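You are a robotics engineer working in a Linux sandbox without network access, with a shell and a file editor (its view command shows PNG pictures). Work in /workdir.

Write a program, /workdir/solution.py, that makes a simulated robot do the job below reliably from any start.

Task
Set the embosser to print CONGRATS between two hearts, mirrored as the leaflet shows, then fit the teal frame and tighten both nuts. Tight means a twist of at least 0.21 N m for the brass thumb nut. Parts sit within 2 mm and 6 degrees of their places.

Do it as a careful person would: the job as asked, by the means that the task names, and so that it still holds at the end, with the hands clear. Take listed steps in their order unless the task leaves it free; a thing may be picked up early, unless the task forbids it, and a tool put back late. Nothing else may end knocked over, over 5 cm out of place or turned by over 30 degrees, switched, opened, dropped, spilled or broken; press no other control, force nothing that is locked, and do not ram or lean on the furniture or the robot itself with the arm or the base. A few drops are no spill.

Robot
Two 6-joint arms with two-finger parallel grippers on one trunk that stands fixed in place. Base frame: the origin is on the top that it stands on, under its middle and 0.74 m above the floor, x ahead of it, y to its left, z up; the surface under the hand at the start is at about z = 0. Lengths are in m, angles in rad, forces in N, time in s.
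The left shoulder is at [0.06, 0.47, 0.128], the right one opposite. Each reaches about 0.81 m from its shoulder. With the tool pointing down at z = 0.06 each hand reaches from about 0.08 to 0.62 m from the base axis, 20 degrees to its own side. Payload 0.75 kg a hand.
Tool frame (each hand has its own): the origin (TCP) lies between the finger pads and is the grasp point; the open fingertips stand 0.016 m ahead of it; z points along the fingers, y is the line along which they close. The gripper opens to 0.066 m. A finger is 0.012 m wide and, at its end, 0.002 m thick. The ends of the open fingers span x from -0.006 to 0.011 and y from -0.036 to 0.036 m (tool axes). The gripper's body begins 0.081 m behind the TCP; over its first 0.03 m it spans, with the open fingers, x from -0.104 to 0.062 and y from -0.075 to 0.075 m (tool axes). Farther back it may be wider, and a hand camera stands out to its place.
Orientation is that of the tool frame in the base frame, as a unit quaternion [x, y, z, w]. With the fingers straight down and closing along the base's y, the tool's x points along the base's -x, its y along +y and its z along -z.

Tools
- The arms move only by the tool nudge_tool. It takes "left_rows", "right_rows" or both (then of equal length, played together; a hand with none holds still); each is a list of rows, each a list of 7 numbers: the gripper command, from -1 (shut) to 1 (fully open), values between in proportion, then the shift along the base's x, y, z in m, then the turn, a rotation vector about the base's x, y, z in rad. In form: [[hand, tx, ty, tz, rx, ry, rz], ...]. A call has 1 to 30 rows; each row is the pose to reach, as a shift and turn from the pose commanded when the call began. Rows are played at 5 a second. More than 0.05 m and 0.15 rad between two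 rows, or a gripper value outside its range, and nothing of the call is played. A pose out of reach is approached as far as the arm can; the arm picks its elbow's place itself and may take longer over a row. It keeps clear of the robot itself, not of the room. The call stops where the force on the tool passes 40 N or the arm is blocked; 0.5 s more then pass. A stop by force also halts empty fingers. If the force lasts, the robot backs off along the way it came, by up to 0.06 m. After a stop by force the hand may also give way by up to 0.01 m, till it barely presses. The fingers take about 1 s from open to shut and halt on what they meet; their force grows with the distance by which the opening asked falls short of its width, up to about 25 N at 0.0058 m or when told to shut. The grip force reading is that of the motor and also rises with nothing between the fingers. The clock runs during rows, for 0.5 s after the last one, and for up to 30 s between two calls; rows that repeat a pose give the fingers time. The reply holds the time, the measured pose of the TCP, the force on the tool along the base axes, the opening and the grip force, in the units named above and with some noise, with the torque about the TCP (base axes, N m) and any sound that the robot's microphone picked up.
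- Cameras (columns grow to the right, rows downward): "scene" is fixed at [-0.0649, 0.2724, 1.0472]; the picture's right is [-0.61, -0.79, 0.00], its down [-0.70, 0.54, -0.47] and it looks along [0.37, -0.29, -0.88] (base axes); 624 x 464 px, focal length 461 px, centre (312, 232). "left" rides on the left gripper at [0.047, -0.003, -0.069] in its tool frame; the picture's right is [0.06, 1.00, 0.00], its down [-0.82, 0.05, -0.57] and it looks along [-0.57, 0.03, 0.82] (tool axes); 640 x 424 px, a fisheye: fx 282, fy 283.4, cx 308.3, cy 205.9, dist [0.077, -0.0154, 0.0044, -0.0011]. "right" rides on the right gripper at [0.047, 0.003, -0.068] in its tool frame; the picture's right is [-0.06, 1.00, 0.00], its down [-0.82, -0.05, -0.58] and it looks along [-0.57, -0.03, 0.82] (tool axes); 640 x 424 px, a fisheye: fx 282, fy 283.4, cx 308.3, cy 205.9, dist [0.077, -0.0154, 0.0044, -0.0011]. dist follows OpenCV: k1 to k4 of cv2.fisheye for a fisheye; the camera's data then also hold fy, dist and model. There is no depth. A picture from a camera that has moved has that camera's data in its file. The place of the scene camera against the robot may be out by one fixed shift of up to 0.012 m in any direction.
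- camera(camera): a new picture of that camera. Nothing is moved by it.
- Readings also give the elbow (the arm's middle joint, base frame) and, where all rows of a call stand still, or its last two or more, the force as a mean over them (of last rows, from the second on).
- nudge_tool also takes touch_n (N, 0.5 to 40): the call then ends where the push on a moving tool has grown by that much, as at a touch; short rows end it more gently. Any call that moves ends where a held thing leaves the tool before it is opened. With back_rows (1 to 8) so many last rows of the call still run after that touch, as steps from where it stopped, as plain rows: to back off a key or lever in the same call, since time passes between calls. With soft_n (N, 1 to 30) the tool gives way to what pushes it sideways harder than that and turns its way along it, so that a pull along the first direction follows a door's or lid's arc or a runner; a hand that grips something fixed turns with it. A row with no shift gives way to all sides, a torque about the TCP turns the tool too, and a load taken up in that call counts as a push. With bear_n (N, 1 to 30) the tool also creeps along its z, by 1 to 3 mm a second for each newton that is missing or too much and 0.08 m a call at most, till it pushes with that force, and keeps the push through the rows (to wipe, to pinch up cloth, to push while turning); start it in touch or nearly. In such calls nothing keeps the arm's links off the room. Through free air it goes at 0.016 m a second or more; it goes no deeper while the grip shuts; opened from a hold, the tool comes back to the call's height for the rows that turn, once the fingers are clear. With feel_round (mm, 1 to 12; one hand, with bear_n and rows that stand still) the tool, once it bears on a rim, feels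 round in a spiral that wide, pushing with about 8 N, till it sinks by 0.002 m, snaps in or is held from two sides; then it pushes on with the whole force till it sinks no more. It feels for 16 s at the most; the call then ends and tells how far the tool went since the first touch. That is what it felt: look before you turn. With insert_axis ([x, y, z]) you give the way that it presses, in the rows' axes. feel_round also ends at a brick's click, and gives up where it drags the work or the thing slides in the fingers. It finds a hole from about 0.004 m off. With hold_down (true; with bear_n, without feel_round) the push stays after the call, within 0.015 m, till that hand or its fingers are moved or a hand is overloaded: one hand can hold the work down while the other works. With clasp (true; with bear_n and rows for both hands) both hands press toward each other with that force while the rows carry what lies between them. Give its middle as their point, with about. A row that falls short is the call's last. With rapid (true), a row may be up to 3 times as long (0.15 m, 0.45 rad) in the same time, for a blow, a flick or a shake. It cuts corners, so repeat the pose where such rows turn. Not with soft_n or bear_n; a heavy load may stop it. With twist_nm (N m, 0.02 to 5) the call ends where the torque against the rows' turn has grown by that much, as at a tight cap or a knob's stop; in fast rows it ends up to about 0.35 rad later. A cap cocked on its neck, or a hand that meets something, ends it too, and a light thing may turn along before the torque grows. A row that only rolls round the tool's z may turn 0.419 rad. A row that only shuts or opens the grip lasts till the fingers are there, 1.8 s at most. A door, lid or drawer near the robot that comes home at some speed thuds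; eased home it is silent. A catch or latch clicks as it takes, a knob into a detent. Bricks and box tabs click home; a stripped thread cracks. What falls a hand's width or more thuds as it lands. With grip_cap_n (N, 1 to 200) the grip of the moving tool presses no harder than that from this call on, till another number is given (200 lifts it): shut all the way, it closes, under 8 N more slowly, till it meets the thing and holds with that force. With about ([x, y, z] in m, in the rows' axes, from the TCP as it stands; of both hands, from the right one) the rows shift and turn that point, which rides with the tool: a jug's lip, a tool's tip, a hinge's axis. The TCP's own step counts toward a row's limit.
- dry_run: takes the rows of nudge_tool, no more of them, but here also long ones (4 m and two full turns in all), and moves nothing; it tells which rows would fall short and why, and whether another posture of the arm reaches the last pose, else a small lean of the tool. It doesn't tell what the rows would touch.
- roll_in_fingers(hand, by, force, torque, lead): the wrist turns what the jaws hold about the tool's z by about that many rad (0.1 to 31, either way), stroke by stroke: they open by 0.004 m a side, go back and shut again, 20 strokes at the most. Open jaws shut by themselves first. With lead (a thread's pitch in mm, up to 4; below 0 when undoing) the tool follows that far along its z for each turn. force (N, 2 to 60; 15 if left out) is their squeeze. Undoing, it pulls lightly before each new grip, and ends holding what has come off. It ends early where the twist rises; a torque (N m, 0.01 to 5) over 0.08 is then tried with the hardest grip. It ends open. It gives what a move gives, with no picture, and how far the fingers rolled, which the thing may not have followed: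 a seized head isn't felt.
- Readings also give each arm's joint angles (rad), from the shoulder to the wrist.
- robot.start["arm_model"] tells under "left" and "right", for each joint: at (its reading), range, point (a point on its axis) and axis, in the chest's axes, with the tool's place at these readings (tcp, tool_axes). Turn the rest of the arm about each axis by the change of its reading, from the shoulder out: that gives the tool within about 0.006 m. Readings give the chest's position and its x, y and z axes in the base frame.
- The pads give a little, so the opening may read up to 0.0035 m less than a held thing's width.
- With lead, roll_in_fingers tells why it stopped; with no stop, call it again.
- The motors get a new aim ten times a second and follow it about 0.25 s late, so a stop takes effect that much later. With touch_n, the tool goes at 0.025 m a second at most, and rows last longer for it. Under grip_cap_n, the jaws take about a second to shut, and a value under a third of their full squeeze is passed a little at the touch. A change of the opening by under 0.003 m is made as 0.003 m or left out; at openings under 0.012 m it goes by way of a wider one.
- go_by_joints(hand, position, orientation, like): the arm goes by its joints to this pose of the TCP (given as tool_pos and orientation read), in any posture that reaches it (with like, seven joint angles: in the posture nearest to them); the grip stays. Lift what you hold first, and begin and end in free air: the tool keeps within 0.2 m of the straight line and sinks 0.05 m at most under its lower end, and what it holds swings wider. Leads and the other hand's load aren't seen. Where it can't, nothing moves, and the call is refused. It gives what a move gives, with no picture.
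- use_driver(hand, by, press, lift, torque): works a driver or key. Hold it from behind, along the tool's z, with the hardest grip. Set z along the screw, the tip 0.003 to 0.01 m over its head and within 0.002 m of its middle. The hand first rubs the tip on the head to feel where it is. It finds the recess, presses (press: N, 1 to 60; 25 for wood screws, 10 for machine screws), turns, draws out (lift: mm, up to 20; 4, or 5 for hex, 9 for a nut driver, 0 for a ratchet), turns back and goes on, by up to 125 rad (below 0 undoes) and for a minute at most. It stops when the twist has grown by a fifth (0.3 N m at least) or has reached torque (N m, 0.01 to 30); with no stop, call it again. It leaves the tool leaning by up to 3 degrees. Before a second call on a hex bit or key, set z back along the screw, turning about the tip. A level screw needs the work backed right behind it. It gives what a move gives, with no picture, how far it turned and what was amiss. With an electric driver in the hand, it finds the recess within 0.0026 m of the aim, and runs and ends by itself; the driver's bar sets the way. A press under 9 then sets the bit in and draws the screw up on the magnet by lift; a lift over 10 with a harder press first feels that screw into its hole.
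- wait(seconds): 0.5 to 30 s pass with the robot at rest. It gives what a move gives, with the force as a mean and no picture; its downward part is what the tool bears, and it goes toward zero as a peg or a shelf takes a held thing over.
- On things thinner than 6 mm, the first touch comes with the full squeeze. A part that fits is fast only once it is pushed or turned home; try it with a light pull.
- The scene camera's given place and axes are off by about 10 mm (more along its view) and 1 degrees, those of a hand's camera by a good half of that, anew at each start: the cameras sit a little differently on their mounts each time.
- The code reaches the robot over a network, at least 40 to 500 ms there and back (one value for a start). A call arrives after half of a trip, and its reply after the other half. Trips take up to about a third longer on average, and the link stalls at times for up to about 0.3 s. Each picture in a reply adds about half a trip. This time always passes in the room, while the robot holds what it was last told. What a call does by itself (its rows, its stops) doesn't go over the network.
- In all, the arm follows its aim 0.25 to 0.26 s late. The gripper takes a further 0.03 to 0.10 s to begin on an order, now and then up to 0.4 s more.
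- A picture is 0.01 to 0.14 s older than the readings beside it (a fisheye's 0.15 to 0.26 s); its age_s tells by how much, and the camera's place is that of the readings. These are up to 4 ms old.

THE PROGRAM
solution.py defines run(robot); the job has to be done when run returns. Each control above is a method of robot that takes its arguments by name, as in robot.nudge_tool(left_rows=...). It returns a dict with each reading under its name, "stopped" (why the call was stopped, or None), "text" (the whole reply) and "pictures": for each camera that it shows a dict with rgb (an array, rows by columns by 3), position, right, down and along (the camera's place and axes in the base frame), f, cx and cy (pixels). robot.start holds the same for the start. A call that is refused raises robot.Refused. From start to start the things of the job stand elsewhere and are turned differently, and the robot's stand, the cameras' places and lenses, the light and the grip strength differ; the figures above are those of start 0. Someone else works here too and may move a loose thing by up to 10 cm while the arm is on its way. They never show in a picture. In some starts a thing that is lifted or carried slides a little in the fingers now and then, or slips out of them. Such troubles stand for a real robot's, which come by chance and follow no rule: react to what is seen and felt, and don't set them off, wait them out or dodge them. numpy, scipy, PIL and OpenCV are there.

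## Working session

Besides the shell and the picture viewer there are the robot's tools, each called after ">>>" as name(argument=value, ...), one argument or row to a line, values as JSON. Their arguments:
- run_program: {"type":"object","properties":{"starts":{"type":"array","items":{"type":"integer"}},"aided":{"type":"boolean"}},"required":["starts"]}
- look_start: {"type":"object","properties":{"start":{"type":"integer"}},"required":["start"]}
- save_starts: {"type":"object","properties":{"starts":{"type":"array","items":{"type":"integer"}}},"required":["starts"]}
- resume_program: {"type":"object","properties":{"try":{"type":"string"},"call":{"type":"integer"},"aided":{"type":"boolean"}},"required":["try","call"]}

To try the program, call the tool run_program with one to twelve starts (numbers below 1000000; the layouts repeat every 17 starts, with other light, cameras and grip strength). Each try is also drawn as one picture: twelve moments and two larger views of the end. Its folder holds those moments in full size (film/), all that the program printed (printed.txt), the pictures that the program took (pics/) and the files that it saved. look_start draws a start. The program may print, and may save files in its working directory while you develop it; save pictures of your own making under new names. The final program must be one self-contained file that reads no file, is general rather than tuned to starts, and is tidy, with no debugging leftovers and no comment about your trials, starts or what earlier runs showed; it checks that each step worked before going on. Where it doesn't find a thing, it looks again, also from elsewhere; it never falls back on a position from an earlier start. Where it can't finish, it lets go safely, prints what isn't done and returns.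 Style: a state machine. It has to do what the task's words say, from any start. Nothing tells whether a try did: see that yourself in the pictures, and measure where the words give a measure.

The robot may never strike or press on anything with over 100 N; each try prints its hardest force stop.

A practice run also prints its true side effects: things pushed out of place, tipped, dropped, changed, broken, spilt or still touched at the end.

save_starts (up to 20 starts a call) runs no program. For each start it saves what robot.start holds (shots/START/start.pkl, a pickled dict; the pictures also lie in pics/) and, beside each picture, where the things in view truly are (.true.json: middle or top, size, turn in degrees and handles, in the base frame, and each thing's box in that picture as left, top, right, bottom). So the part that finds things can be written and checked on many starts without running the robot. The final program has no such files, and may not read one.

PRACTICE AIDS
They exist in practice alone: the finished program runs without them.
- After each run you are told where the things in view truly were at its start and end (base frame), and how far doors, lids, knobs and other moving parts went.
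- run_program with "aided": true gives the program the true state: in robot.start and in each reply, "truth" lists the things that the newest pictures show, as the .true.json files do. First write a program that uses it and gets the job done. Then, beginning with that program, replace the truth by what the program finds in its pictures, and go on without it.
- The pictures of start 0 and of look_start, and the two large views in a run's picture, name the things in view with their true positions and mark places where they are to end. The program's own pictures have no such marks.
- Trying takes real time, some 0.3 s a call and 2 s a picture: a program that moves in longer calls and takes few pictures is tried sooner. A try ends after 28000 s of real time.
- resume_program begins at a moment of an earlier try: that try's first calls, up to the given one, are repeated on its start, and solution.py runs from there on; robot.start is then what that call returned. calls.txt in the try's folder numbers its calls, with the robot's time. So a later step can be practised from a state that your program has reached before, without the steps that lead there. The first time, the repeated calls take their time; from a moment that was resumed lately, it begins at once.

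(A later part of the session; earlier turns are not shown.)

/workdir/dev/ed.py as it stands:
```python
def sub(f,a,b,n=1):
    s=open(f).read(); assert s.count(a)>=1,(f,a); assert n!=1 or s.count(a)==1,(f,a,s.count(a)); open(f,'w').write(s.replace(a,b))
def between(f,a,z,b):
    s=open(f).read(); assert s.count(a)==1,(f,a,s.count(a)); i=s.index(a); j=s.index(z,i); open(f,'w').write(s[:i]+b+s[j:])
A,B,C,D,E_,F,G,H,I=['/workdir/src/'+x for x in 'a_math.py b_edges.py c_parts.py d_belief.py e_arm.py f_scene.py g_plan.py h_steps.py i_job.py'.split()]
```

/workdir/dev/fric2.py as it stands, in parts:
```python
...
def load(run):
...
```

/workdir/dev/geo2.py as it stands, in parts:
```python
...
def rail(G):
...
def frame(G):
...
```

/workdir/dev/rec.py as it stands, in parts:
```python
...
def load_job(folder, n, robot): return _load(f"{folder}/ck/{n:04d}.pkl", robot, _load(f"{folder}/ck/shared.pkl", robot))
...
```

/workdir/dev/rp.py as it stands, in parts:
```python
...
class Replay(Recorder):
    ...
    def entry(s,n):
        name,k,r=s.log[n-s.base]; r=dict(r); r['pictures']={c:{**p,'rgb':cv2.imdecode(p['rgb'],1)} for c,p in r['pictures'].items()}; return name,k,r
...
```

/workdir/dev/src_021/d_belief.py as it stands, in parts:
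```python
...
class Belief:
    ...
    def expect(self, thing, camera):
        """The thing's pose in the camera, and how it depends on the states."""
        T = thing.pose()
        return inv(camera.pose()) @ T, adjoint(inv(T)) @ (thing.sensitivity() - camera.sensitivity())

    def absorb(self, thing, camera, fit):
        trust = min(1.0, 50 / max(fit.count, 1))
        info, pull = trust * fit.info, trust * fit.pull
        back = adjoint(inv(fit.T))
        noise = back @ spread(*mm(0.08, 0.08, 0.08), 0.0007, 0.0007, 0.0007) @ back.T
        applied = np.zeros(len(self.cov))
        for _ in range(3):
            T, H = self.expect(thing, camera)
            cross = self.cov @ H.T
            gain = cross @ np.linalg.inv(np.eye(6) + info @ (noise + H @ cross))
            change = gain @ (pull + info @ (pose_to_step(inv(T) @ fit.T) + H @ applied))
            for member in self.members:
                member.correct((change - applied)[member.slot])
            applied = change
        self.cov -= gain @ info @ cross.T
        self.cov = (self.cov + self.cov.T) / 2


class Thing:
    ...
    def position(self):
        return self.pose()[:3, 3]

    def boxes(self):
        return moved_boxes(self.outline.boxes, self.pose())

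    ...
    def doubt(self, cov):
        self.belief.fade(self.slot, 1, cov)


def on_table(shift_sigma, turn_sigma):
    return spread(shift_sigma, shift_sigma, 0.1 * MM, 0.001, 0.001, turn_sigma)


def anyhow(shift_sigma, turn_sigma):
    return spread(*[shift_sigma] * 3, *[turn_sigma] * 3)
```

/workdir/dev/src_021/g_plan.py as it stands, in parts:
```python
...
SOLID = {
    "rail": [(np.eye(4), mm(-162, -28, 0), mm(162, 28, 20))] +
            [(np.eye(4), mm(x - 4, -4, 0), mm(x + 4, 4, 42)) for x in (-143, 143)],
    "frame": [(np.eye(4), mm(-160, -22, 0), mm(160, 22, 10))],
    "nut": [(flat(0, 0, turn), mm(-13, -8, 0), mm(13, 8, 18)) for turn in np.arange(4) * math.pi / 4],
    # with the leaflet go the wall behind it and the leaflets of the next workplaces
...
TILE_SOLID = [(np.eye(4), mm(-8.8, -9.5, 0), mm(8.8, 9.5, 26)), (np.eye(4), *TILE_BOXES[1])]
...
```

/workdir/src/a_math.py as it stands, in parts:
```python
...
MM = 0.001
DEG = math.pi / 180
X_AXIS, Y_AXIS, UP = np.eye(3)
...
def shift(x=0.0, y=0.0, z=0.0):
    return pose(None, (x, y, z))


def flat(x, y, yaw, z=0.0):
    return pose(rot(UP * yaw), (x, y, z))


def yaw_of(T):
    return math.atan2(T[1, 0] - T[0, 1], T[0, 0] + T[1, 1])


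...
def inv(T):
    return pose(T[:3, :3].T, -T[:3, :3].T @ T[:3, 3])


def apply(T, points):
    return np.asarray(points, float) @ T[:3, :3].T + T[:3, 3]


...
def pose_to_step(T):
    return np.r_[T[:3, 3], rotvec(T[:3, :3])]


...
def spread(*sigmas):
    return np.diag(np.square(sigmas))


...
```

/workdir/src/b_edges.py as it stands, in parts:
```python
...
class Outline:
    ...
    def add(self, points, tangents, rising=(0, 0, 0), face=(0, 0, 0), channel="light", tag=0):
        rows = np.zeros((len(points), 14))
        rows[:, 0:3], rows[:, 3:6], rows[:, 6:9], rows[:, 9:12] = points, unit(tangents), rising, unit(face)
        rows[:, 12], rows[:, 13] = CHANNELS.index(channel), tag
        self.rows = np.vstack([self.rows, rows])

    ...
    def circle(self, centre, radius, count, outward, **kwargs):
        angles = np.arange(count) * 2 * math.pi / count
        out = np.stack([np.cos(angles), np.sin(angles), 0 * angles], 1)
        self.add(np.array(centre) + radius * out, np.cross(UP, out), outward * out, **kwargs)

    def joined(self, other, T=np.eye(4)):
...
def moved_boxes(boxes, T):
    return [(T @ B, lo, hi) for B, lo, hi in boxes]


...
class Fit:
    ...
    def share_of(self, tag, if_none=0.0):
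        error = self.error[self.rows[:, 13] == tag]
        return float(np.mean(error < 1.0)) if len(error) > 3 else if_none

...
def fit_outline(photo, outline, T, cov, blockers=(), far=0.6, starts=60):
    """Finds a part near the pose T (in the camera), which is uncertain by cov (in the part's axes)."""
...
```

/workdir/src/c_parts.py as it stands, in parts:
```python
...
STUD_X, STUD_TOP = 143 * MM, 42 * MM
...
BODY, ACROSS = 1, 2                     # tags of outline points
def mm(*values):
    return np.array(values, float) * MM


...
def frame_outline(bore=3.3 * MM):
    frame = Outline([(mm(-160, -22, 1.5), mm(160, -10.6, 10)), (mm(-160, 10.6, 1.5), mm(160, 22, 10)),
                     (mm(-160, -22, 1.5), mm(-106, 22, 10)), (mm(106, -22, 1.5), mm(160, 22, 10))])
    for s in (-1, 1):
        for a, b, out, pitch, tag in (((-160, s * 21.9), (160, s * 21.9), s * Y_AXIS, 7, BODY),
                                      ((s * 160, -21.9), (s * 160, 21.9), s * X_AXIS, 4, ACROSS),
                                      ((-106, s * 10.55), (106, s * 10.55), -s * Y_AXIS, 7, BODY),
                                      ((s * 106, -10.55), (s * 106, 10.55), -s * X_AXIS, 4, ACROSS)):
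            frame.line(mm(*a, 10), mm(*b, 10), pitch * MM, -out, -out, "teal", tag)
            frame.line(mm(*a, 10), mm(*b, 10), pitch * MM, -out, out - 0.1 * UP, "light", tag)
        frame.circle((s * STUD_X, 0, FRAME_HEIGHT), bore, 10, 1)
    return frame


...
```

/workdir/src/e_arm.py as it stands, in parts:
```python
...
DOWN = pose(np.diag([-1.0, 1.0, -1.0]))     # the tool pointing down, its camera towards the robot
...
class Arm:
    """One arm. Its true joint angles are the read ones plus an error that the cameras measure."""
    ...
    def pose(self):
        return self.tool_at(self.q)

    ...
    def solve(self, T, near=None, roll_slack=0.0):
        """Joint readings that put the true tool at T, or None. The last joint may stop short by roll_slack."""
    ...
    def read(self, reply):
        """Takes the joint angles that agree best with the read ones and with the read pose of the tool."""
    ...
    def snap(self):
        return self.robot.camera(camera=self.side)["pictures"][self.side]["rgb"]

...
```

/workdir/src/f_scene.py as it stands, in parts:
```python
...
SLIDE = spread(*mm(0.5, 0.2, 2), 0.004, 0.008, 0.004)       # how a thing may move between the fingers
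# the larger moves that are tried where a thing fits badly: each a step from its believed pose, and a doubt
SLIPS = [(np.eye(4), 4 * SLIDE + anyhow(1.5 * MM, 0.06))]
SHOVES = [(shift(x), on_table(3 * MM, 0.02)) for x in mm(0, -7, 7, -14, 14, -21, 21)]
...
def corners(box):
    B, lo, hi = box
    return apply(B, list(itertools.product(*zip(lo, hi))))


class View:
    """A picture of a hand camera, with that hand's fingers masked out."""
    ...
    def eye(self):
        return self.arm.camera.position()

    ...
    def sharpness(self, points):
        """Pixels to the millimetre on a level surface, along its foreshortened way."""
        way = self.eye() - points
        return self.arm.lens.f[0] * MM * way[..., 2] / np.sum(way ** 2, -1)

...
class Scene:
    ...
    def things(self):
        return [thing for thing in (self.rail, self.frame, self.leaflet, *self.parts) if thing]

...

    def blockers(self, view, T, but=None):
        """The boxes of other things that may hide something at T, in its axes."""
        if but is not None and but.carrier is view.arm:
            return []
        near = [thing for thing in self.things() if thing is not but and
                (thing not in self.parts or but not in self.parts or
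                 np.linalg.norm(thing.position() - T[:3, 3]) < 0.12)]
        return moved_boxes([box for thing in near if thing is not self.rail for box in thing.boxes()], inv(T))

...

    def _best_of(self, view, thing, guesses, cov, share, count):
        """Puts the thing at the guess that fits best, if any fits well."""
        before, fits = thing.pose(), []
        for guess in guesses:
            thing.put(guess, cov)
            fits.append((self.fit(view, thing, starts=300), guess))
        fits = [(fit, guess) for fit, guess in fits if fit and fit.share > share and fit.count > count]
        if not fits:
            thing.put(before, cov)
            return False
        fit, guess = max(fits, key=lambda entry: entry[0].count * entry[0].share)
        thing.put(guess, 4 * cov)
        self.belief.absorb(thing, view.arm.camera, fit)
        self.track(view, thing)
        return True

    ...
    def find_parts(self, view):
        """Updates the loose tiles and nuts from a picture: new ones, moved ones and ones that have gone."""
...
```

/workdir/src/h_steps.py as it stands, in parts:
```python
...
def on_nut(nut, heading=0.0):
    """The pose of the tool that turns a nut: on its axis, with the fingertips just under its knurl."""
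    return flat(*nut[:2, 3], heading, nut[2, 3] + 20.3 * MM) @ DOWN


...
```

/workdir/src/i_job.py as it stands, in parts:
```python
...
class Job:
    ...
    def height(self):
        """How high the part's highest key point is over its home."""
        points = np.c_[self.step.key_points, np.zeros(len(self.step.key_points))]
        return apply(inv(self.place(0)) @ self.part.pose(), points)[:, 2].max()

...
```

View /workdir/dev/a.png

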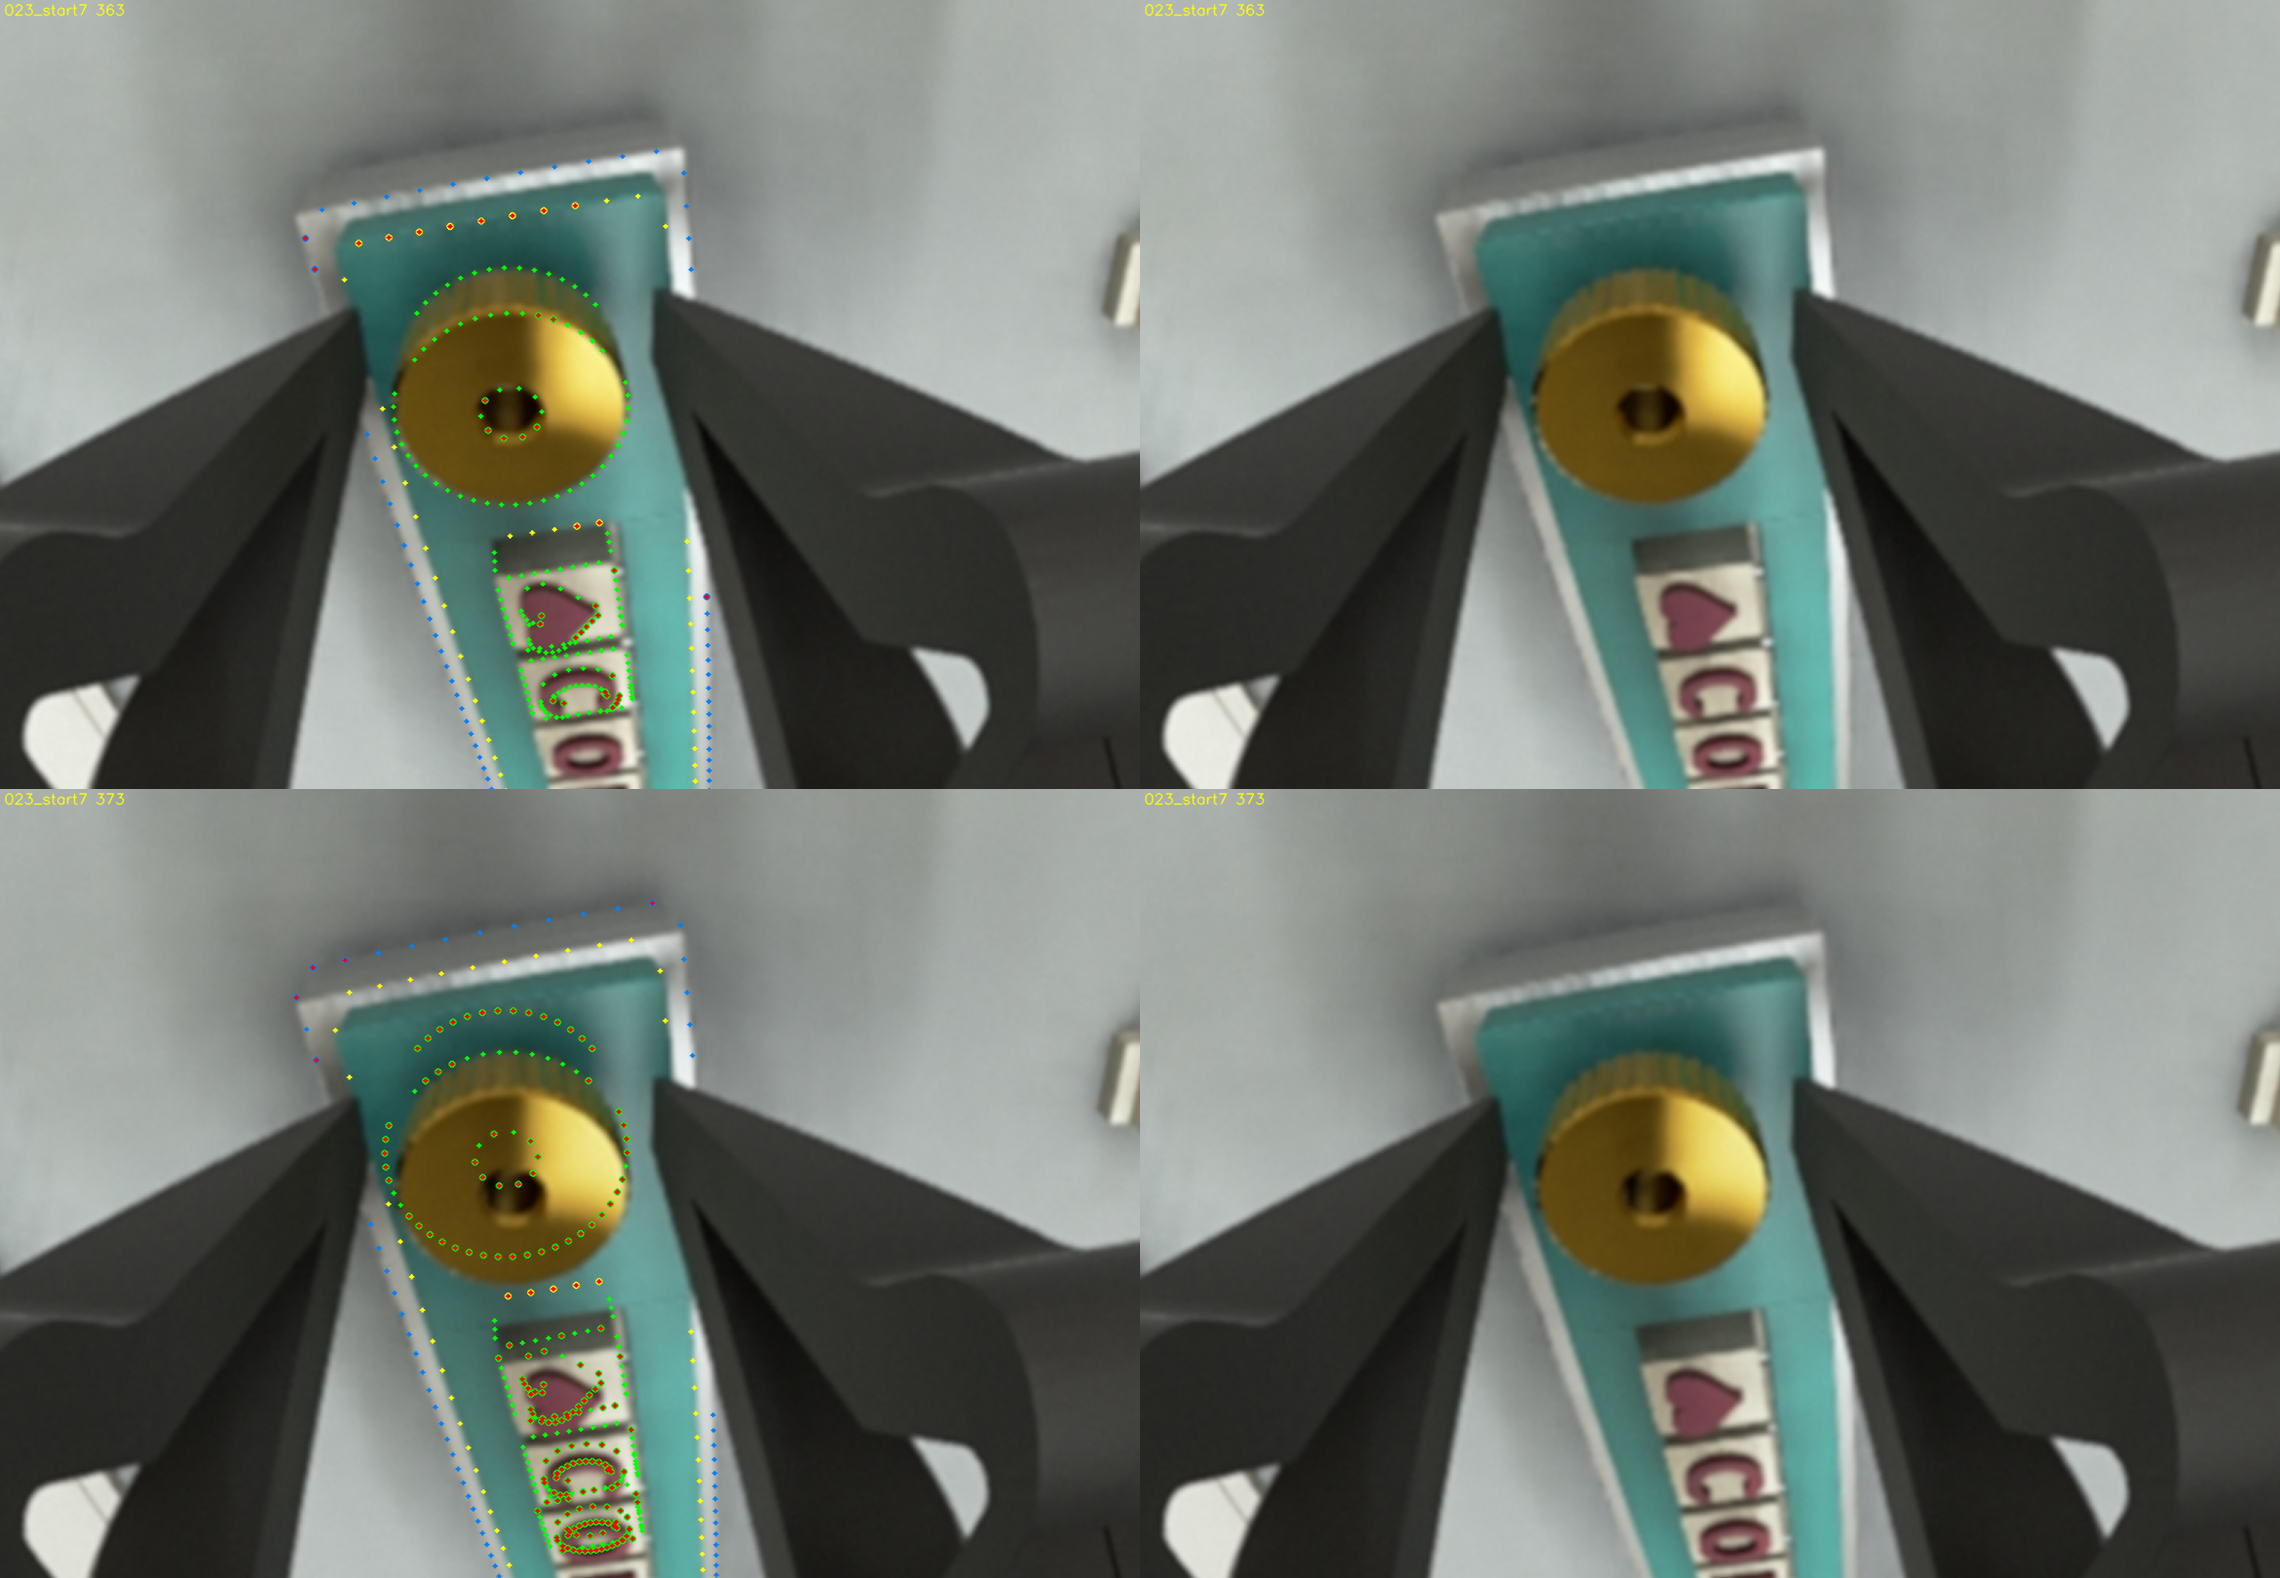

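```bash
cd /workdir; cp -r src dev/src_023; python3 - <<'E'
exec(open('dev/ed.py').read())
sub(C,'''            frame.line(mm(*a, 10), mm(*b, 10), pitch * MM, -out, out - 0.1 * UP, "light", tag)
''','''            frame.line(mm(*a, 10), mm(*b, 10), pitch * MM, -out, out - 0.1 * UP, "light", tag)
            if out @ mm(*a, 0) > 0:
                frame.line(mm(*a, 0.3), mm(*b, 0.3), pitch * MM, -out, out - 0.1 * UP, "teal", tag)
''')
sub(D,'''    def absorb(self, thing, camera, fit):
''','''    def absorb(self, thing, camera, fit, blur=1.0):
''')
sub(D,'''noise = back @ spread(''','''noise = blur ** 2 * back @ spread(''')
between(F,'    def blockers(self, view, T, but=None):','    def _best_of(','''    def blockers(self, view, thing, T):
        """The boxes of other things that may hide the thing at T, in its axes."""
        if thing.carrier is view.arm:
            return []
        near = [other for other in self.things() if other not in (thing, self.rail) and
                (other not in self.parts or thing not in self.parts or np.linalg.norm(other.position() - T[:3, 3]) < 0.12)]
        return moved_boxes([box for other in near for box in other.boxes()], inv(T))

    def fit(self, view, thing, leap=np.eye(4), extra=0.0, starts=80, riders=()):
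        T, H = self.belief.expect(thing, view.arm.camera)
        cov = 2 * H @ self.belief.cov @ H.T + anyhow(0.15 * MM, 0.001) + extra
        outline = thing.outline
        for rider in riders:
            outline = outline.joined(rider.outline, rider.local)
        blockers = self.blockers(view, thing, thing.pose() @ leap, riders)
        return fit_outline(view.photo, outline, T @ leap, cov, blockers, starts=starts)

    def track(self, view, thing, stray=0.0, leaps=(), share=0.55, count=30, riders=()):
        """Measures a thing near where it is believed to be: it may have strayed a little, or made one of the leaps.
        Together with its riders it is measured only roughly, but no single edge can mislead."""
        fit = self.fit(view, thing, extra=stray, riders=riders)
        if fit and (fit.share < 0.8 or fit.share_of(ACROSS, 1.0) < 0.5):
            to_beat = fit.count + 4
            for leap, cov in leaps:
                other = self.fit(view, thing, leap, cov, riders=riders)
                if other and other.count > to_beat and other.share > fit.share + 0.03:
                    fit, stray, to_beat = other, cov, other.count
        view.attempts[thing] = fit
        if not fit or fit.share < share or fit.count < count:
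            return
        T, H = self.belief.expect(thing, view.arm.camera)
        surprise = pose_to_step(inv(T) @ fit.T)
        if np.any(stray) and surprise @ np.linalg.solve(H @ self.belief.cov @ H.T + anyhow(0.15 * MM, 0.003), surprise) > 25:
            thing.doubt(stray + np.outer(surprise, surprise))
        self.belief.absorb(thing, view.arm.camera, fit, 4 if riders else 1)
        view.seen.add(thing)

    def observe(self, arm):
        """Takes a picture and brings everything that it shows up to date."""
        view = View(arm, arm.snap())
        riders = [thing for thing in self.things() if self.rail and thing.carrier is self.rail and
                  (thing is self.frame or view.sharpness(thing.position()) > 1)]
        if riders:
            self.track(view, self.rail, NUDGE, SHOVES, riders=riders)
        for thing in self.things():
            if thing.carrier in self.arms:
                thing.doubt(SLIDE / 40)
                self.track(view, thing, SLIDE, SLIPS, share=0.62)
            elif thing in riders and thing is not self.frame:
                thing.doubt(on_table(0.05 * MM, 0.002))
                self.track(view, thing, on_table(0.5 * MM, 0.02), share=0.62, count=20)
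            elif thing in riders or riders and thing is self.rail:
                self.track(view, thing)
            elif thing in (self.rail, self.frame):
                self.track(view, thing, NUDGE, SHOVES)
        if self.rail:
            self.find_parts(view)
        return view

''')
sub(F,'''    def blockers(self, view, thing, T):''','''    def blockers(self, view, thing, T, riders):''')
sub(F,'''other not in (thing, self.rail) and''','''other not in (thing, self.rail, *riders) and''')
sub(F,'''# the larger moves''','''NUDGE = on_table(2 * MM, 0.01)                              # and on the table
# the larger moves''')
E
cat > dev/t40.py <<'E'
# re-feed a stretch of a run through the present perception: t40.py RUN from to
exec(open('/workdir/dev/rp.py').read().split("if __name__")[0])
import time
def refeed(run,k,hi,verbose=True,hook=None):
    R=Replay(run); R.n=k; job=load_job(f'/workdir/runs/{run}',k,R); sc=job.scene
    if sc.frame.carrier is sc.rail: sc.frame.outline=frame_outline(4.5*MM)
    else: sc.frame.outline=frame_outline()
    out=[]
    for i in range(k+1,min(hi+1,len(R.log)+R.base)):
        nm,kw,r=R.entry(i); R.n=i
        if nm=='camera':
            R.n=i-1; arm=job.right if kw['camera']=='right' else job.left
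            if hook: hook(job)
            t=time.process_time(); v=sc.observe(arm); t=time.process_time()-t
            tr=[x for x in r.get('truth',[]) if 'rail' in x['name']]
            line=f"{i} {arm.side} "+" ".join(f"{t.kind}:{f.count}/{len(f.error)}"+("" if t in v.seen else "!") for t,f in v.attempts.items() if f)+f"  cpu {t:.1f}"
            if tr: line+=f"  rail err {(sc.rail.position()[:2]-tr[0]['centre'][:2])*1e3}"
            if job.part is not None and job.part.carrier is sc.rail: line+=f" h {job.height()*1e3:.2f}"
            out.append((i,v,line))
            if verbose: print(line)
        else:
            for a in sc.arms: a.read(r) if a.side+'_rows' in kw or kw.get('hand')==a.side else None
    return job,out
def nut_doubt(job):
    job.scene.rail.doubt(on_table(0.5 * MM, 0.003)); job.part.doubt(spread(0, 0, 0.7 * MM, 0, 0, 0))
if __name__=='__main__':
    refeed(sys.argv[1],int(sys.argv[2]),int(sys.argv[3]),hook=nut_doubt if len(sys.argv)>4 else None)
E
python3 dev/t40.py 023_start3 566 690 n; python3 dev/t40.py 023_start7 331 430 n
```

```text
569 left rail:20/20 frame:23/31! ♥:34/36 S:16/16! nut:55/67  cpu 0.9  rail err [1.2 1.1] h 6.08
574 left rail:16/16 frame:30/37 ♥:29/31 S:10/10! nut:56/67  cpu 0.8  rail err [1.4 0.2] h 5.98
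580 left rail:17/18 frame:28/39! ♥:29/32 S:13/13! nut:60/68  cpu 0.7  rail err [2.  0.4] h 5.65
585 left rail:16/16 frame:28/39! ♥:32/35 S:20/21 nut:60/69  cpu 0.9  rail err [1.9 0.5] h 5.38
591 left rail:20/20 frame:31/44 ♥:31/33 S:16/16! nut:55/64  cpu 1.0  rail err [1.8 0.2] h 5.04
596 left rail:5/39! frame:18/62! ♥:21/68! A:27/70! S:23/80! R:39/75! T:20/65! nut:21/63!  cpu 2.8  rail err [ 9.8 -4.8] h 5.04
599 left rail:2/15! frame:7/43! ♥:21/63! A:20/55! S:31/75! T:29/65! nut:16/49!  cpu 2.0  rail err [ 9.8 -4.8] h 5.04
607 left rail:6/31! frame:4/27! ♥:15/61! S:6/9! nut:12/51!  cpu 0.8  rail err [ 9.8 -4.8] h 5.04
611 left rail:3/15! frame:11/46! ♥:20/63! S:20/65! nut:15/69!  cpu 0.9  rail err [ 9.8 -4.8] h 5.04
619 left rail:4/15! frame:10/43! ♥:25/63! S:29/73! nut:15/58!  cpu 1.0  rail err [ 9.8 -4.8] h 5.04
627 left rail:2/15! frame:9/51! ♥:22/63! S:28/73! nut:14/56!  cpu 0.8  rail err [ 9.8 -4.8] h 5.04
635 left rail:4/14! frame:9/47! ♥:24/63! S:31/69! nut:15/71!  cpu 0.9  rail err [10.8 -5.8] h 5.04
643 left rail:5/14! frame:14/49! ♥:18/63! S:30/72! nut:12/66!  cpu 0.8  rail err [11.8 -5.8] h 5.04
651 left rail:6/15! frame:11/72! ♥:19/63! S:17/73! nut:11/60!  cpu 1.0  rail err [ 14.8 -10.8] h 5.04
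659 left rail:8/18! frame:17/71! ♥:15/63! S:19/71! nut:15/63!  cpu 1.0  rail err [ 14.8 -10.8] h 5.04
666 left rail:6/18! frame:15/88! ♥:17/63! S:19/71! nut:15/59!  cpu 1.1  rail err [ 16.8 -13.8] h 5.04
674 left rail:7/21! frame:14/99! ♥:18/63! S:19/70! nut:14/58!  cpu 1.0  rail err [ 16.8 -13.8] h 5.04
682 left rail:6/53! frame:2/10! ♥:9/28! S:13/28! T:9/10! nut:9/54!  cpu 0.8  rail err [ 18.8 -12.8] h 5.04
685 left rail:7/25! frame:19/92! ♥:13/63! S:18/71! nut:13/53!  cpu 1.0  rail err [ 18.8 -12.8] h 5.04
690 left rail:16/37! frame:10/38! ♥:16/63! A:18/71! S:25/76! R:17/44! T:16/63! nut:13/58!  cpu 3.7  rail err [ 27.8 -15.9] h 5.03
334 right rail:114/141 frame:115/126 ♥:51/63 C:59/65 nut:57/66  cpu 0.7  rail err [ 1.3 -0.1] h 5.69
339 right rail:98/132 frame:100/116 ♥:54/63 C:56/64 nut:64/70  cpu 0.6  rail err [ 1.1 -0.1] h 5.44
344 right rail:92/131 frame:102/117 ♥:51/63 C:56/64 nut:64/70  cpu 0.5  rail err [ 0.8 -0.1] h 4.98
349 right rail:95/131 frame:96/112 ♥:52/63 C:60/68 nut:62/69  cpu 0.6  rail err [ 0.8 -0.2] h 4.63
354 right rail:97/131 frame:100/114 ♥:58/63 C:57/66 nut:63/69  cpu 0.7  rail err [ 0.5 -0.2] h 4.17
359 right rail:93/130 frame:98/112 ♥:53/62 C:58/67 nut:63/69  cpu 0.7  rail err [ 0.5 -0.1] h 3.70
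363 right rail:94/129 frame:94/110 ♥:54/63 C:58/67 nut:63/69  cpu 0.6  rail err [ 0.4 -0.2] h 3.33
368 right rail:95/129 frame:92/111 ♥:54/65 C:61/71 nut:63/69  cpu 1.8  rail err [ 0.1 -1. ] h 2.83
373 right rail:89/127 frame:93/109 ♥:55/64 C:60/71 nut:62/69  cpu 0.6  rail err [ 0.3 -1.1] h 2.42
378 right rail:92/125 frame:86/107 ♥:55/67 C:60/71 nut:67/70  cpu 1.7  rail err [ 0.6 -0.7] h 1.99
383 right rail:90/127 frame:86/105 ♥:52/67 C:61/71 nut:64/69  cpu 1.8  rail err [0.8 0.1] h 1.51
388 right rail:82/124 frame:86/103 ♥:58/69 C:61/70 nut:64/70  cpu 2.0  rail err [0.9 0. ] h 1.12
393 right rail:87/124 frame:86/102 ♥:57/69 C:59/71 nut:64/70  cpu 1.8  rail err [ 1.  -0.5] h 0.73
397 right rail:90/124 frame:85/102 ♥:56/69 C:59/72 nut:64/70  cpu 1.8  rail err [ 1.  -0.7] h 0.35
401 right rail:89/125 frame:85/103 ♥:58/69 C:61/72 nut:65/70  cpu 0.6  rail err [ 1.  -0.6] h 0.24
406 right rail:87/122 frame:87/105 ♥:52/65 C:60/71 nut:64/69  cpu 0.6  rail err [ 1.1 -0.8] h 0.32
411 right rail:83/122 frame:80/96 ♥:61/69 C:56/68 nut:61/70  cpu 1.9  rail err [ 1.  -0.7] h 0.27
416 right rail:18/20 frame:34/50 ♥:34/40 C:8/9! nut:66/69  cpu 0.7  rail err [0.7 0.1] h 0.03
419 right rail:106/137 frame:67/82 ♥:62/67 C:62/68 nut:54/59  cpu 1.7  rail err [1.1 0.2] h 0.36
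420 right rail:104/137 frame:65/81 ♥:56/68 C:63/70 nut:54/59  cpu 1.8  rail err [1.3 0.1] h 0.35
423 right rail:110/140 frame:113/123 ♥:54/64 C:54/65 nut:58/67  cpu 0.7  rail err [1.1 0.1] h 0.05
424 right rail:108/140 frame:112/123 ♥:55/64 C:56/65 nut:61/67  cpu 0.6  rail err [ 1. -0.] h -0.03
427 right rail:106/138 frame:111/122 ♥:52/64 C:56/65 nut:57/67  cpu 0.7  rail err [1.  0.1] h -0.01
```

```bash
cd /workdir; tail -32 runs/023_start4/trace.txt | cut -c1-220; echo; tail -14 runs/023_start2/trace.txt | cut -c1-220; grep -n "misses\|tilt_of" src/*.py; cat runs/023_start4/printed.txt | cut -c1-250
```

```text
   turn 316 [-1.   3.   5.3] got [-0.1 -0.5  0.3  0.1 -2.2  1.2] at [-0.8  0.1  7.9 -2.5  5.9  3.8]
   turn 317 [-0.9  4.9  4. ] got [-0.3 -0.2 -0.1  0.   9.5  9.8] at [ 1.1 -0.7  8.  -6.5 -2.2 -6.3]
   turn 318 [-0.4 -4.4 -6.2] got [ 0.3 -0.3 -0.1 -0.5 -5.7 -3.3] at [-0.1 -0.1  8.2 -3.3  3.1 -2.6]
   turn 319 [10.4] got [-0.4  5.5  0.5  0.   0.2 -0.2] at [ 0.6 -0.3  5.2 -6.3 -2.3 -2.7]
   turn 320 [7.6] got [-0.1  4.8 -0.5 -1.7 -1.1  0.1] at [ 0.9 -0.   2.9 -6.3 -5.8 -2.4]
320 t=678 release tile 10 (heart) right
   turn 321 [5.9] got [-0.3  3.7 -1.5 -0.4 -2.6 -0.1] at [ 0.4  0.4  1.4 -5.9 -5.6 -2.5]
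323 t=684 verify tile 10 (heart) right
   pic 324 right rail:129/134 frame:32/36 T:89/92 R:81/96 S:101/103 A:83/96 ♥:96/107 parts nEPn
   done True [ 0.3  0.2 -0.2 -4.6 -4.7 -3.8]
324 t=684 choose tile 10 (heart) right
324 t=684 check tile 10 (heart) right
   pic 326 right rail:118/123 frame:46/46 N:114/119 T:81/82 R:86/95 S:83/91 ♥:82/90 A:85/89 O:105/114 C:106/118 G:93/102 parts nEPn
   pic 328 right rail:126/130 frame:47/47 N:91/102 T:95/106 R:103/111 S:112/133 A:107/114 O:88/93 C:81/85 ♥:82/89 G:104/104 parts nEPn
328 t=693 choose tile 10 (heart) right
   grip right [ 391.2 -144.3    0.3] direct True cost 0.2 open 0.058 q [0.76, 0.51, 1.54, 0.02, 1.1, 2.36] cpu 0.1
328 t=693 approach the frame right
   pic 331 right rail:50/51 frame:90/90 N:70/91 R:103/118 A:19/22! G:102/119 parts nEPn
331 t=700 grasp the frame right
   opening 0.0433
335 t=710 choose the frame right
335 t=710 carry the frame right
   pic 337 right rail:15/20! frame:78/89 N:72/77 T:23/25 R:75/78 ♥:40/46 A:81/82 O:60/65 C:52/64 G:71/71 parts nEPn held [-0.1  0.1 -1.3 -5.9 -7.4  0.3]
337 t=712 seat the frame right
   pic 339 right frame:89/90 N:63/73 T:24/27 R:82/85 ♥:27/39 A:85/87 O:56/65 C:50/57 G:71/71 parts nEPn held [-0.4  0.2 -1.2 -9.4 -7.6  0.7]
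   turn 340 [ 3.  -5.4 -3. ] got [-0.7 -0.   1.1  2.5 -4.8 -4.8] at [ 0.1  0.4 24.9  5.   3.6  1.3]
   turn 341 [ 2.  -2.   0.5] got [ 0.7 -0.  -0.7  2.1 -2.2 -0. ] at [-0.9  0.2 25.1  5.   7.1  1.2]
   STOP stopped in row 5 (right hand): the held thing left the tool; the commanded pose is now the measured 
342 t=722 recover the frame right
   pic 346 right rail:97/109 frame:47/51 N:85/106 T:32/44 R:110/122 ♥:55/74 A:107/119 O:86/97 C:73/92 G:92/103 parts nEPn
346 t=727 choose the frame right
346 t=727 finish the frame right

   stroke 423 0.6 0.4 False [ 0.7  1.2 20.2] h 0.05 yaw 286.0 0.039 [0.399, -0.16] -100.0
   pic 428 right rail:53/59 frame:71/81 C:65/67 ♥:51/61 O:67/75 nut:57/66 parts [E]Pn
   stroke 428 0.6 0.4 True [ 1.1 -0.2 19.9] h 0.07 yaw 285.0 0.039 [0.398, -0.16] -100.0
   pic 432 right rail:48/56 frame:72/82 C:65/67 ♥:51/61 O:68/75 nut:57/66 parts [E]Pn
   stroke 432 0.6 0.28 True [ 1.5  1.2 21.2] h 0.04 yaw 285.0 0.039 [0.398, -0.16] -100.0
433 t=930 choose the right nut right
   grip left [507.9  64.5   0.5] direct False cost 13.7 open 0.046 q [0.76, 0.87, 0.9, -0.01, 1.13, 0.07] cpu 2.3
433 t=930 approach the left nut right
   pic 438 left rail:31/38 frame:26/37! parts EP[n]
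438 t=946 grasp the left nut left
   opening 0.0263
441 t=954 choose the left nut left
441 t=954 relay the left nut left
441 t=954 finish the left nut left
src/a_math.py:45:def tilt_of(T):
src/f_scene.py:33:    def misses(self, thing):
src/i_job.py:284:            misses = ((x, y) + yaw * points[:, ::-1] * (-1, 1)) @ goal[:2, :2]
src/i_job.py:285:            if np.abs(misses).max() < slack:
GRASP: the right arm fell short
GRASP: the right arm fell short
SEAT: stopped in row 5 (right hand): the held thing left the tool; the commanded pose is now the measured one
not done: the frame
not done: the right nut
not done: the left nut
the part for the frame cannot be gripped where it is
errors [array([ 0.5,  0.3,  0.8, -0.9, -1. , -1.1]), array([-1.5, -0.5,  0.4,  3.7,  1.1, -1. ])] clock 734.2
```

```bash
cd /workdir; cat > dev/t41.py <<'E'
exec(open('/workdir/dev/rp.py').read().split("if __name__")[0])
run='023_start2'; cks=sorted(int(f[:4]) for f in os.listdir(f'/workdir/runs/{run}/ck') if f[0] in '01'); print(cks[-8:])
R=Replay(run); job=load_job(f'/workdir/runs/{run}',cks[-4],R); sc=job.scene
for t in sc.things(): print(t.kind,t.position()*1e3,round(yaw_of(t.pose())/DEG), t.carrier and 'c')
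print([(B[:3,3],yaw_of(B)/DEG,hi) for B,lo,hi in sc.clutter])
im=np.full((1100,1500,3),255,np.uint8)
def px(p): return np.stack([(0.6-p[...,1])*1200,(0.85-p[...,0])*1200],-1).astype(np.int32)
for t in sc.things():
    for b in moved_boxes(SOLID.get(t.kind,TILE_SOLID),t.pose()):
        cv2.polylines(im,[cv2.convexHull(px(corners(b)))],True,(0,0,0),1)
for b in sc.clutter: cv2.polylines(im,[cv2.convexHull(px(corners(b)))],True,(0,0,255),2)
for a in sc.arms:
    cv2.circle(im,tuple(px(a.shoulder).tolist()),int(.593*1200),(255,0,0),1)
cv2.imwrite('dev/a.png',cv2.resize(im,None,fx=.7,fy=.7,interpolation=cv2.INTER_AREA))
E
python3 dev/t41.py
```

```text
[308, 314, 317, 318, 388, 433, 438, 441]
rail [ 406.6 -151.9    0.4] -98 None
frame [ 406.9 -150.8   20.3] -98 c
leaflet [ 558.8 -207.7    3.9] -89 None
C [ 395.9 -224.6   14.7] -99 c
♥ [420.4 -58.7  14. ] -98 c
E [ 296.2 -308.    -0.3] -85 None
A [ 410.9 -120.7   14.7] -98 c
G [ 404.6 -163.    14.3] -99 c
♥ [ 392.4 -244.8   14.6] -99 c
T [ 414.2 -100.5   14.2] -99 c
R [ 408.1 -141.6   14. ] -99 c
P [ 454.  -390.6    0. ] -96 None
O [ 398.9 -203.5   14.6] -98 c
nut [ 385.8 -293.1   30.4] -158 c
nut [507.9  64.5   0.5] 0 None
S [417.6 -79.2  14.2] -98 c
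N [ 401.6 -183.7   14.3] 82 c
[(array([0.5, 0.2, 0. ]), 88.53265380859375, array([0.1, 0.1, 0.1])), (array([0.5, 0.2, 0. ]), 24.886804580688477, array([0.1, 0.1, 0.1])), (array([0.4, 0.2, 0. ]), 93.00255084037781, array([0.1, 0. , 0.1]))]
```

View /workdir/dev/a.png

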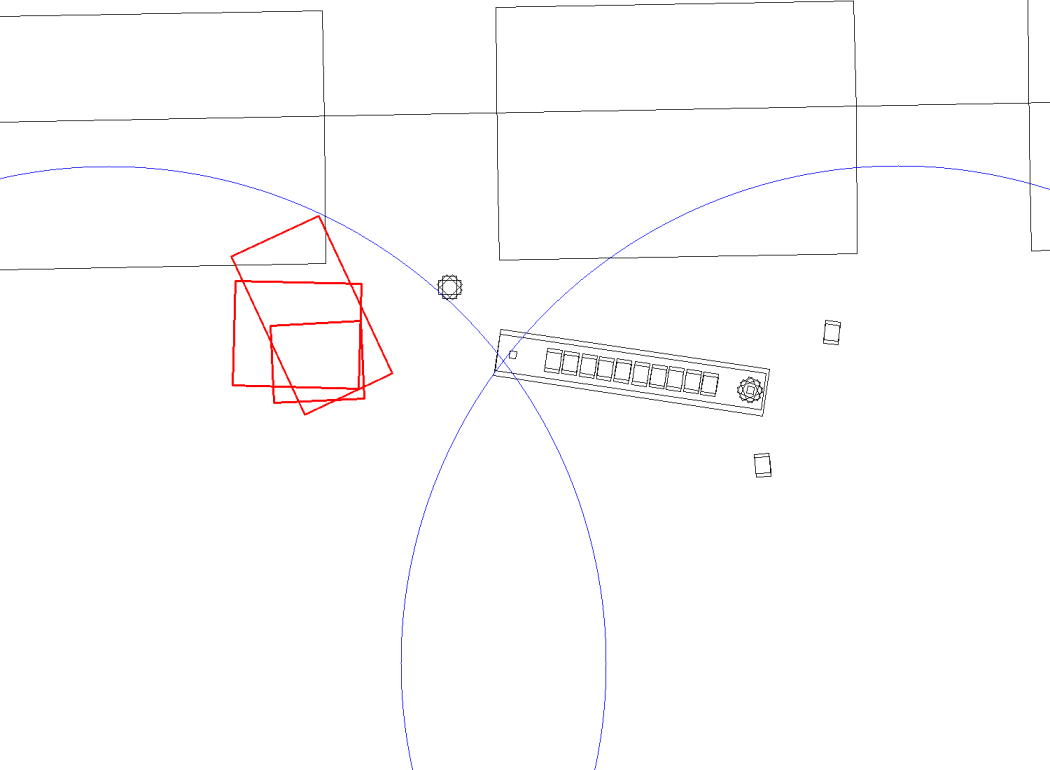

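```bash
cd /workdir; cat > dev/t42.py <<'E'
exec(open('/workdir/dev/rp.py').read().split("if __name__")[0])
run='023_start2'
R=Replay(run); job=load_job(f'/workdir/runs/{run}',441,R); sc=job.scene
Arm.STRAIGHT_ELBOW=-1
stud=sc.rail.pose()@shift(-STUD_X,0,0.03)
for a in sc.arms:
    print(a.side,np.linalg.norm((stud[:3,3]-a.shoulder)[:2]),a.solve(on_nut(stud)),a.limits[:,2], [round(float(x),1) for x in a.error[:6]/DEG])
a=sc.arms[0]; a.error[:]=0
for z in (0.02,0.05,0.07,0.1):
  print('z',z,[(r,None if (q:=a.solve(flat(a.shoulder[0]+r,a.shoulder[1],0,z)@DOWN)) is None else round(float(q[2]),2)) for r in (.56,.57,.58,.585,.59,.595,.6,.605)])
for s in range(17):
    d=json.load(open(sorted(glob.glob(f'shots/{s}/pics/*scene*.true.json'))[0]))
    r=[t for t in d if 'rail' in t['name']][0]; st=pickle.load(open(f'shots/{s}/start.pkl','rb'))
    p=apply(flat(*r['centre'][:2],r['yaw']*DEG),[[-.143,0,0],[.143,0,0]]); p=p[p[:,1].argmax()]
    print(s,r['centre'][:2],r['yaw'],p[:2]*1e3,[round(float(np.linalg.norm(p[:2]-(0.06,y))),3) for y in (-.47,.47)],st['chest position'])
E
python3 dev/t42.py; for s in 1 2 3 4 5 6 7 8 9 10 11 12; do grep -h "rail" runs/023_start$s/printed.txt | head -1; done
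```

```text
right 0.5880222540907571 [ 0.9  1.   0.5 -0.   1.7  0.9] [0.  3.1] [0.4, 0.2, -0.7, 2.1, -2.4, -0.6]
left 0.60394627316998 None [0.  3.1] [-1.4, -0.6, 0.5, 0.3, 1.5, -1.6]
z 0.02 [(0.56, 0.91), (0.57, 0.81), (0.58, 0.69), (0.585, 0.62), (0.59, 0.53), (0.595, 0.42), (0.6, None), (0.605, None)]
z 0.05 [(0.56, 0.86), (0.57, 0.75), (0.58, 0.61), (0.585, 0.52), (0.59, 0.4), (0.595, None), (0.6, None), (0.605, None)]
z 0.07 [(0.56, 0.81), (0.57, 0.69), (0.58, 0.53), (0.585, 0.42), (0.59, None), (0.595, None), (0.6, None), (0.605, None)]
z 0.1 [(0.56, 0.71), (0.57, 0.57), (0.58, 0.3), (0.585, None), (0.59, None), (0.595, None), (0.6, None), (0.605, None)]Traceback (most recent call last):
  File "/workdir/dev/t42.py", line 13, in <module>
    r=[t for t in d if 'rail' in t['name']][0]; st=pickle.load(open(f'shots/{s}/start.pkl','rb'))
                                 ~^^^^^^^^
TypeError: string indices must be integers, not 'str'
```

```bash
cd /workdir; cat > dev/t43.py <<'E'
exec(open('/workdir/dev/lib.py').read())
for s in range(17):
    d=json.load(open(sorted(glob.glob(f'shots/{s}/pics/*scene*.true.json'))[0])); d=d if isinstance(d,list) else d['things']
    r=[t for t in d if 'rail' in t['name']]; st=pickle.load(open(f'shots/{s}/start.pkl','rb'))
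    if not r: print(s,'none'); continue
    r=r[0]
    p=apply(flat(*r['centre'][:2],r['yaw']*DEG),[[-.143,0,0],[.143,0,0]]); p=p[p[:,1].argmax()]
    print(s,r['centre'][:2],r['yaw'],p[:2]*1e3,[round(float(np.linalg.norm(p[:2]-(0.06,y))),3) for y in (-.47,.47)],st['chest position'],[np.array(st['arm_model'][h]['point'][1]) for h in ('left','right')])
E
python3 dev/t43.py
```

```text
0 [0.312, -0.127] -89.0 [309.504  15.978] [0.546, 0.518] [0.0001, 0.0, 0.1282] [array([0.06, 0.47, 0.  ]), array([ 0.06, -0.47,  0.  ])]
1 [0.301, -0.098] -95.0 [313.463  44.456] [0.574, 0.495] [-0.0002, 0.0, 0.128] [array([0.06, 0.47, 0.  ]), array([ 0.06, -0.47,  0.  ])]
2 [0.401, -0.161] -99.0 [423.37  -19.761] [0.579, 0.61] [-0.0, -0.0, 0.1278] [array([0.06, 0.47, 0.  ]), array([ 0.06, -0.47,  0.  ])]
3 [0.401, -0.125] -90.0 [401.  18.] [0.595, 0.566] [0.0001, 0.0, 0.128] [array([0.06, 0.47, 0.  ]), array([ 0.06, -0.47,  0.  ])]
4 [0.306, -0.111] -90.0 [306.  32.] [0.559, 0.502] [-0.0001, -0.0, 0.1279] [array([0.06, 0.47, 0.  ]), array([ 0.06, -0.47,  0.  ])]
5 [0.344, -0.213] 92.0 [339.009 -70.087] [0.488, 0.608] [0.0001, -0.0001, 0.1282] [array([0.06, 0.47, 0.  ]), array([ 0.06, -0.47,  0.  ])]
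6 [0.411, -0.162] -91.0 [413.496 -19.022] [0.573, 0.603] [0.0001, 0.0, 0.1282] [array([0.06, 0.47, 0.  ]), array([ 0.06, -0.47,  0.  ])]
7 [0.355, -0.181] -84.0 [340.052 -38.783] [0.514, 0.581] [0.0, 0.0, 0.1278] [array([0.06, 0.47, 0.  ]), array([ 0.06, -0.47,  0.  ])]
8 [0.307, -0.14] -88.0 [302.009   2.913] [0.531, 0.526] [0.0002, -0.0003, 0.128] [array([0.06, 0.47, 0.  ]), array([ 0.06, -0.47,  0.  ])]
9 [0.319, -0.17] -88.0 [314.009 -27.087] [0.511, 0.558] [0.0001, -0.0, 0.128] [array([0.06, 0.47, 0.  ]), array([ 0.06, -0.47,  0.  ])]
10 [0.358, -0.174] -87.0 [350.516 -31.196] [0.526, 0.579] [0.0002, 0.0, 0.1281] [array([0.06, 0.47, 0.  ]), array([ 0.06, -0.47,  0.  ])]
11 [0.365, -0.082] 94.0 [355.025  60.652] [0.607, 0.505] [0.0001, -0.0, 0.128] [array([0.06, 0.47, 0.  ]), array([ 0.06, -0.47,  0.  ])]
12 [0.364, -0.134] -88.0 [359.009   8.913] [0.565, 0.55] [0.0, -0.0, 0.1279] [array([0.06, 0.47, 0.  ]), array([ 0.06, -0.47,  0.  ])]
13 [0.322, -0.154] -92.0 [326.991 -11.087] [0.531, 0.55] [0.0001, 0.0001, 0.1279] [array([0.06, 0.47, 0.  ]), array([ 0.06, -0.47,  0.  ])]
14 [0.295, -0.153] -90.0 [295. -10.] [0.517, 0.534] [-0.0001, -0.0001, 0.1279] [array([0.06, 0.47, 0.  ]), array([ 0.06, -0.47,  0.  ])]
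15 [0.301, -0.255] -85.0 [ 288.537 -112.544] [0.424, 0.626] [0.0001, 0.0001, 0.128] [array([0.06, 0.47, 0.  ]), array([ 0.06, -0.47,  0.  ])]
16 [0.403, -0.158] -89.0 [400.504 -15.022] [0.568, 0.593] [-0.0001, 0.0, 0.1279] [array([0.06, 0.47, 0.  ]), array([ 0.06, -0.47,  0.  ])]
```

```bash
cd /workdir; cat > dev/t44.py <<'E'
exec(open('/workdir/dev/rp.py').read().split("if __name__")[0])
run=sys.argv[1]; R=Replay(run)
for n in range(int(sys.argv[2]),int(sys.argv[3])+1):
    nm,k,r=R.entry(n)
    if nm=='camera': print(n,'camera',[(t['name'],t['centre'],t['yaw'],t['tilt']) for t in r.get('truth',[]) if sys.argv[4] in t['name']]); continue
    h='right' if 'right_rows' in k else 'left'
    print(n,len(k[h+'_rows']),np.array(k[h+'_rows'][-1][1:4])*1e3,r['clock'],np.array(r[h+'_tool_pos'])*1e3,r[h+'_wrist_force'],r[h+'_opening'],r[h+'_gripper_force'],r['stopped'],re.findall(r'sound.*',r['text']))
E
python3 dev/t44.py 023_start4 332 346 frame; grep -c "left the tool\|fingers are empty" runs/0[12]*/printed.txt | grep -v ":0"; python3 dev/rp.py 023_start4 2 None 2 339 346
```

```text
332 15 [ -3.5   5.6 -53.9] 704.7 [ 393.6 -145.3   26.7] [1.6, 0.5, 3.2] 0.0577 0.0 None []
333 2 [ 2.7 -1.5  4.6] 705.7 [ 393.3 -145.7   25. ] [4.3, 4.5, 0.2] 0.0577 0.0 None []
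334 2 [0. 0. 0.] 707.1 [ 392.4 -146.3   24.2] [1.1, 2.1, -0.5] 0.0433 32.1 None []
335 9 [ 1.   1.2 53. ] 709.6 [ 391.8 -146.3   66.5] [1.9, 1.8, -5.3] 0.0433 33.5 None []
336 10 [-92.2  31.2  20.6] 712.4 [ 305.3 -113.7   93.3] [6.9, 8.7, -2.4] 0.0433 32.8 None []
337 camera [('clamp frame', [0.306, -0.113, 0.074], -90.0, 1)]
338 9 [  2.4   0.9 -35.2] 715.5 [ 305.7 -112.5   69. ] [-0.5, 0.0, 1.3] 0.0433 32.5 None []
339 camera [('clamp frame', [0.306, -0.111, 0.05], -91.0, 0)]
340 6 [1.8 2.8 6.4] 717.9 [ 305.9 -112.    68.7] [-1.6, -0.3, -2.5] 0.0433 32.9 None []
341 6 [ 0.   0.  -0.3] 719.7 [ 305.7 -111.    68.9] [0.8, 0.5, -2.3] 0.0433 33.0 None []
342 5 [ -1.   -1.3 -12.1] 721.8 [ 305.6 -112.4   61.8] [-1.4, -2.5, 0.5] 0.0 25.6 stopped in row 5 (right hand): the held thing left the tool; the commanded pose is now the measured one []
343 2 [0. 0. 0.] 722.9 [ 305.5 -112.5   61.9] [-2.2, -3.3, -0.5] 0.0 25.6 None []
344 2 [0. 0. 0.] 724.7 [ 306.4 -112.5   62. ] [1.5, 1.3, 0.5] 0.0585 0.0 None []
345 9 [ 0.7 -0.  52.1] 727.1 [ 306.  -112.8  105.5] [0.0, 1.1, -3.7] 0.0585 0.1 None []
346 camera [('clamp frame', [0.306, -0.111, 0.025], -90.0, 0)]
runs/010_start2/printed.txt:1
runs/012_start0/printed.txt:1
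runs/013_start0/printed.txt:1
runs/015_start0/printed.txt:2
runs/023_start10/printed.txt:1
runs/023_start3/printed.txt:3
runs/023_start4/printed.txt:1
runs/023_start5/printed.txt:1
runs/023_start7/printed.txt:1
```

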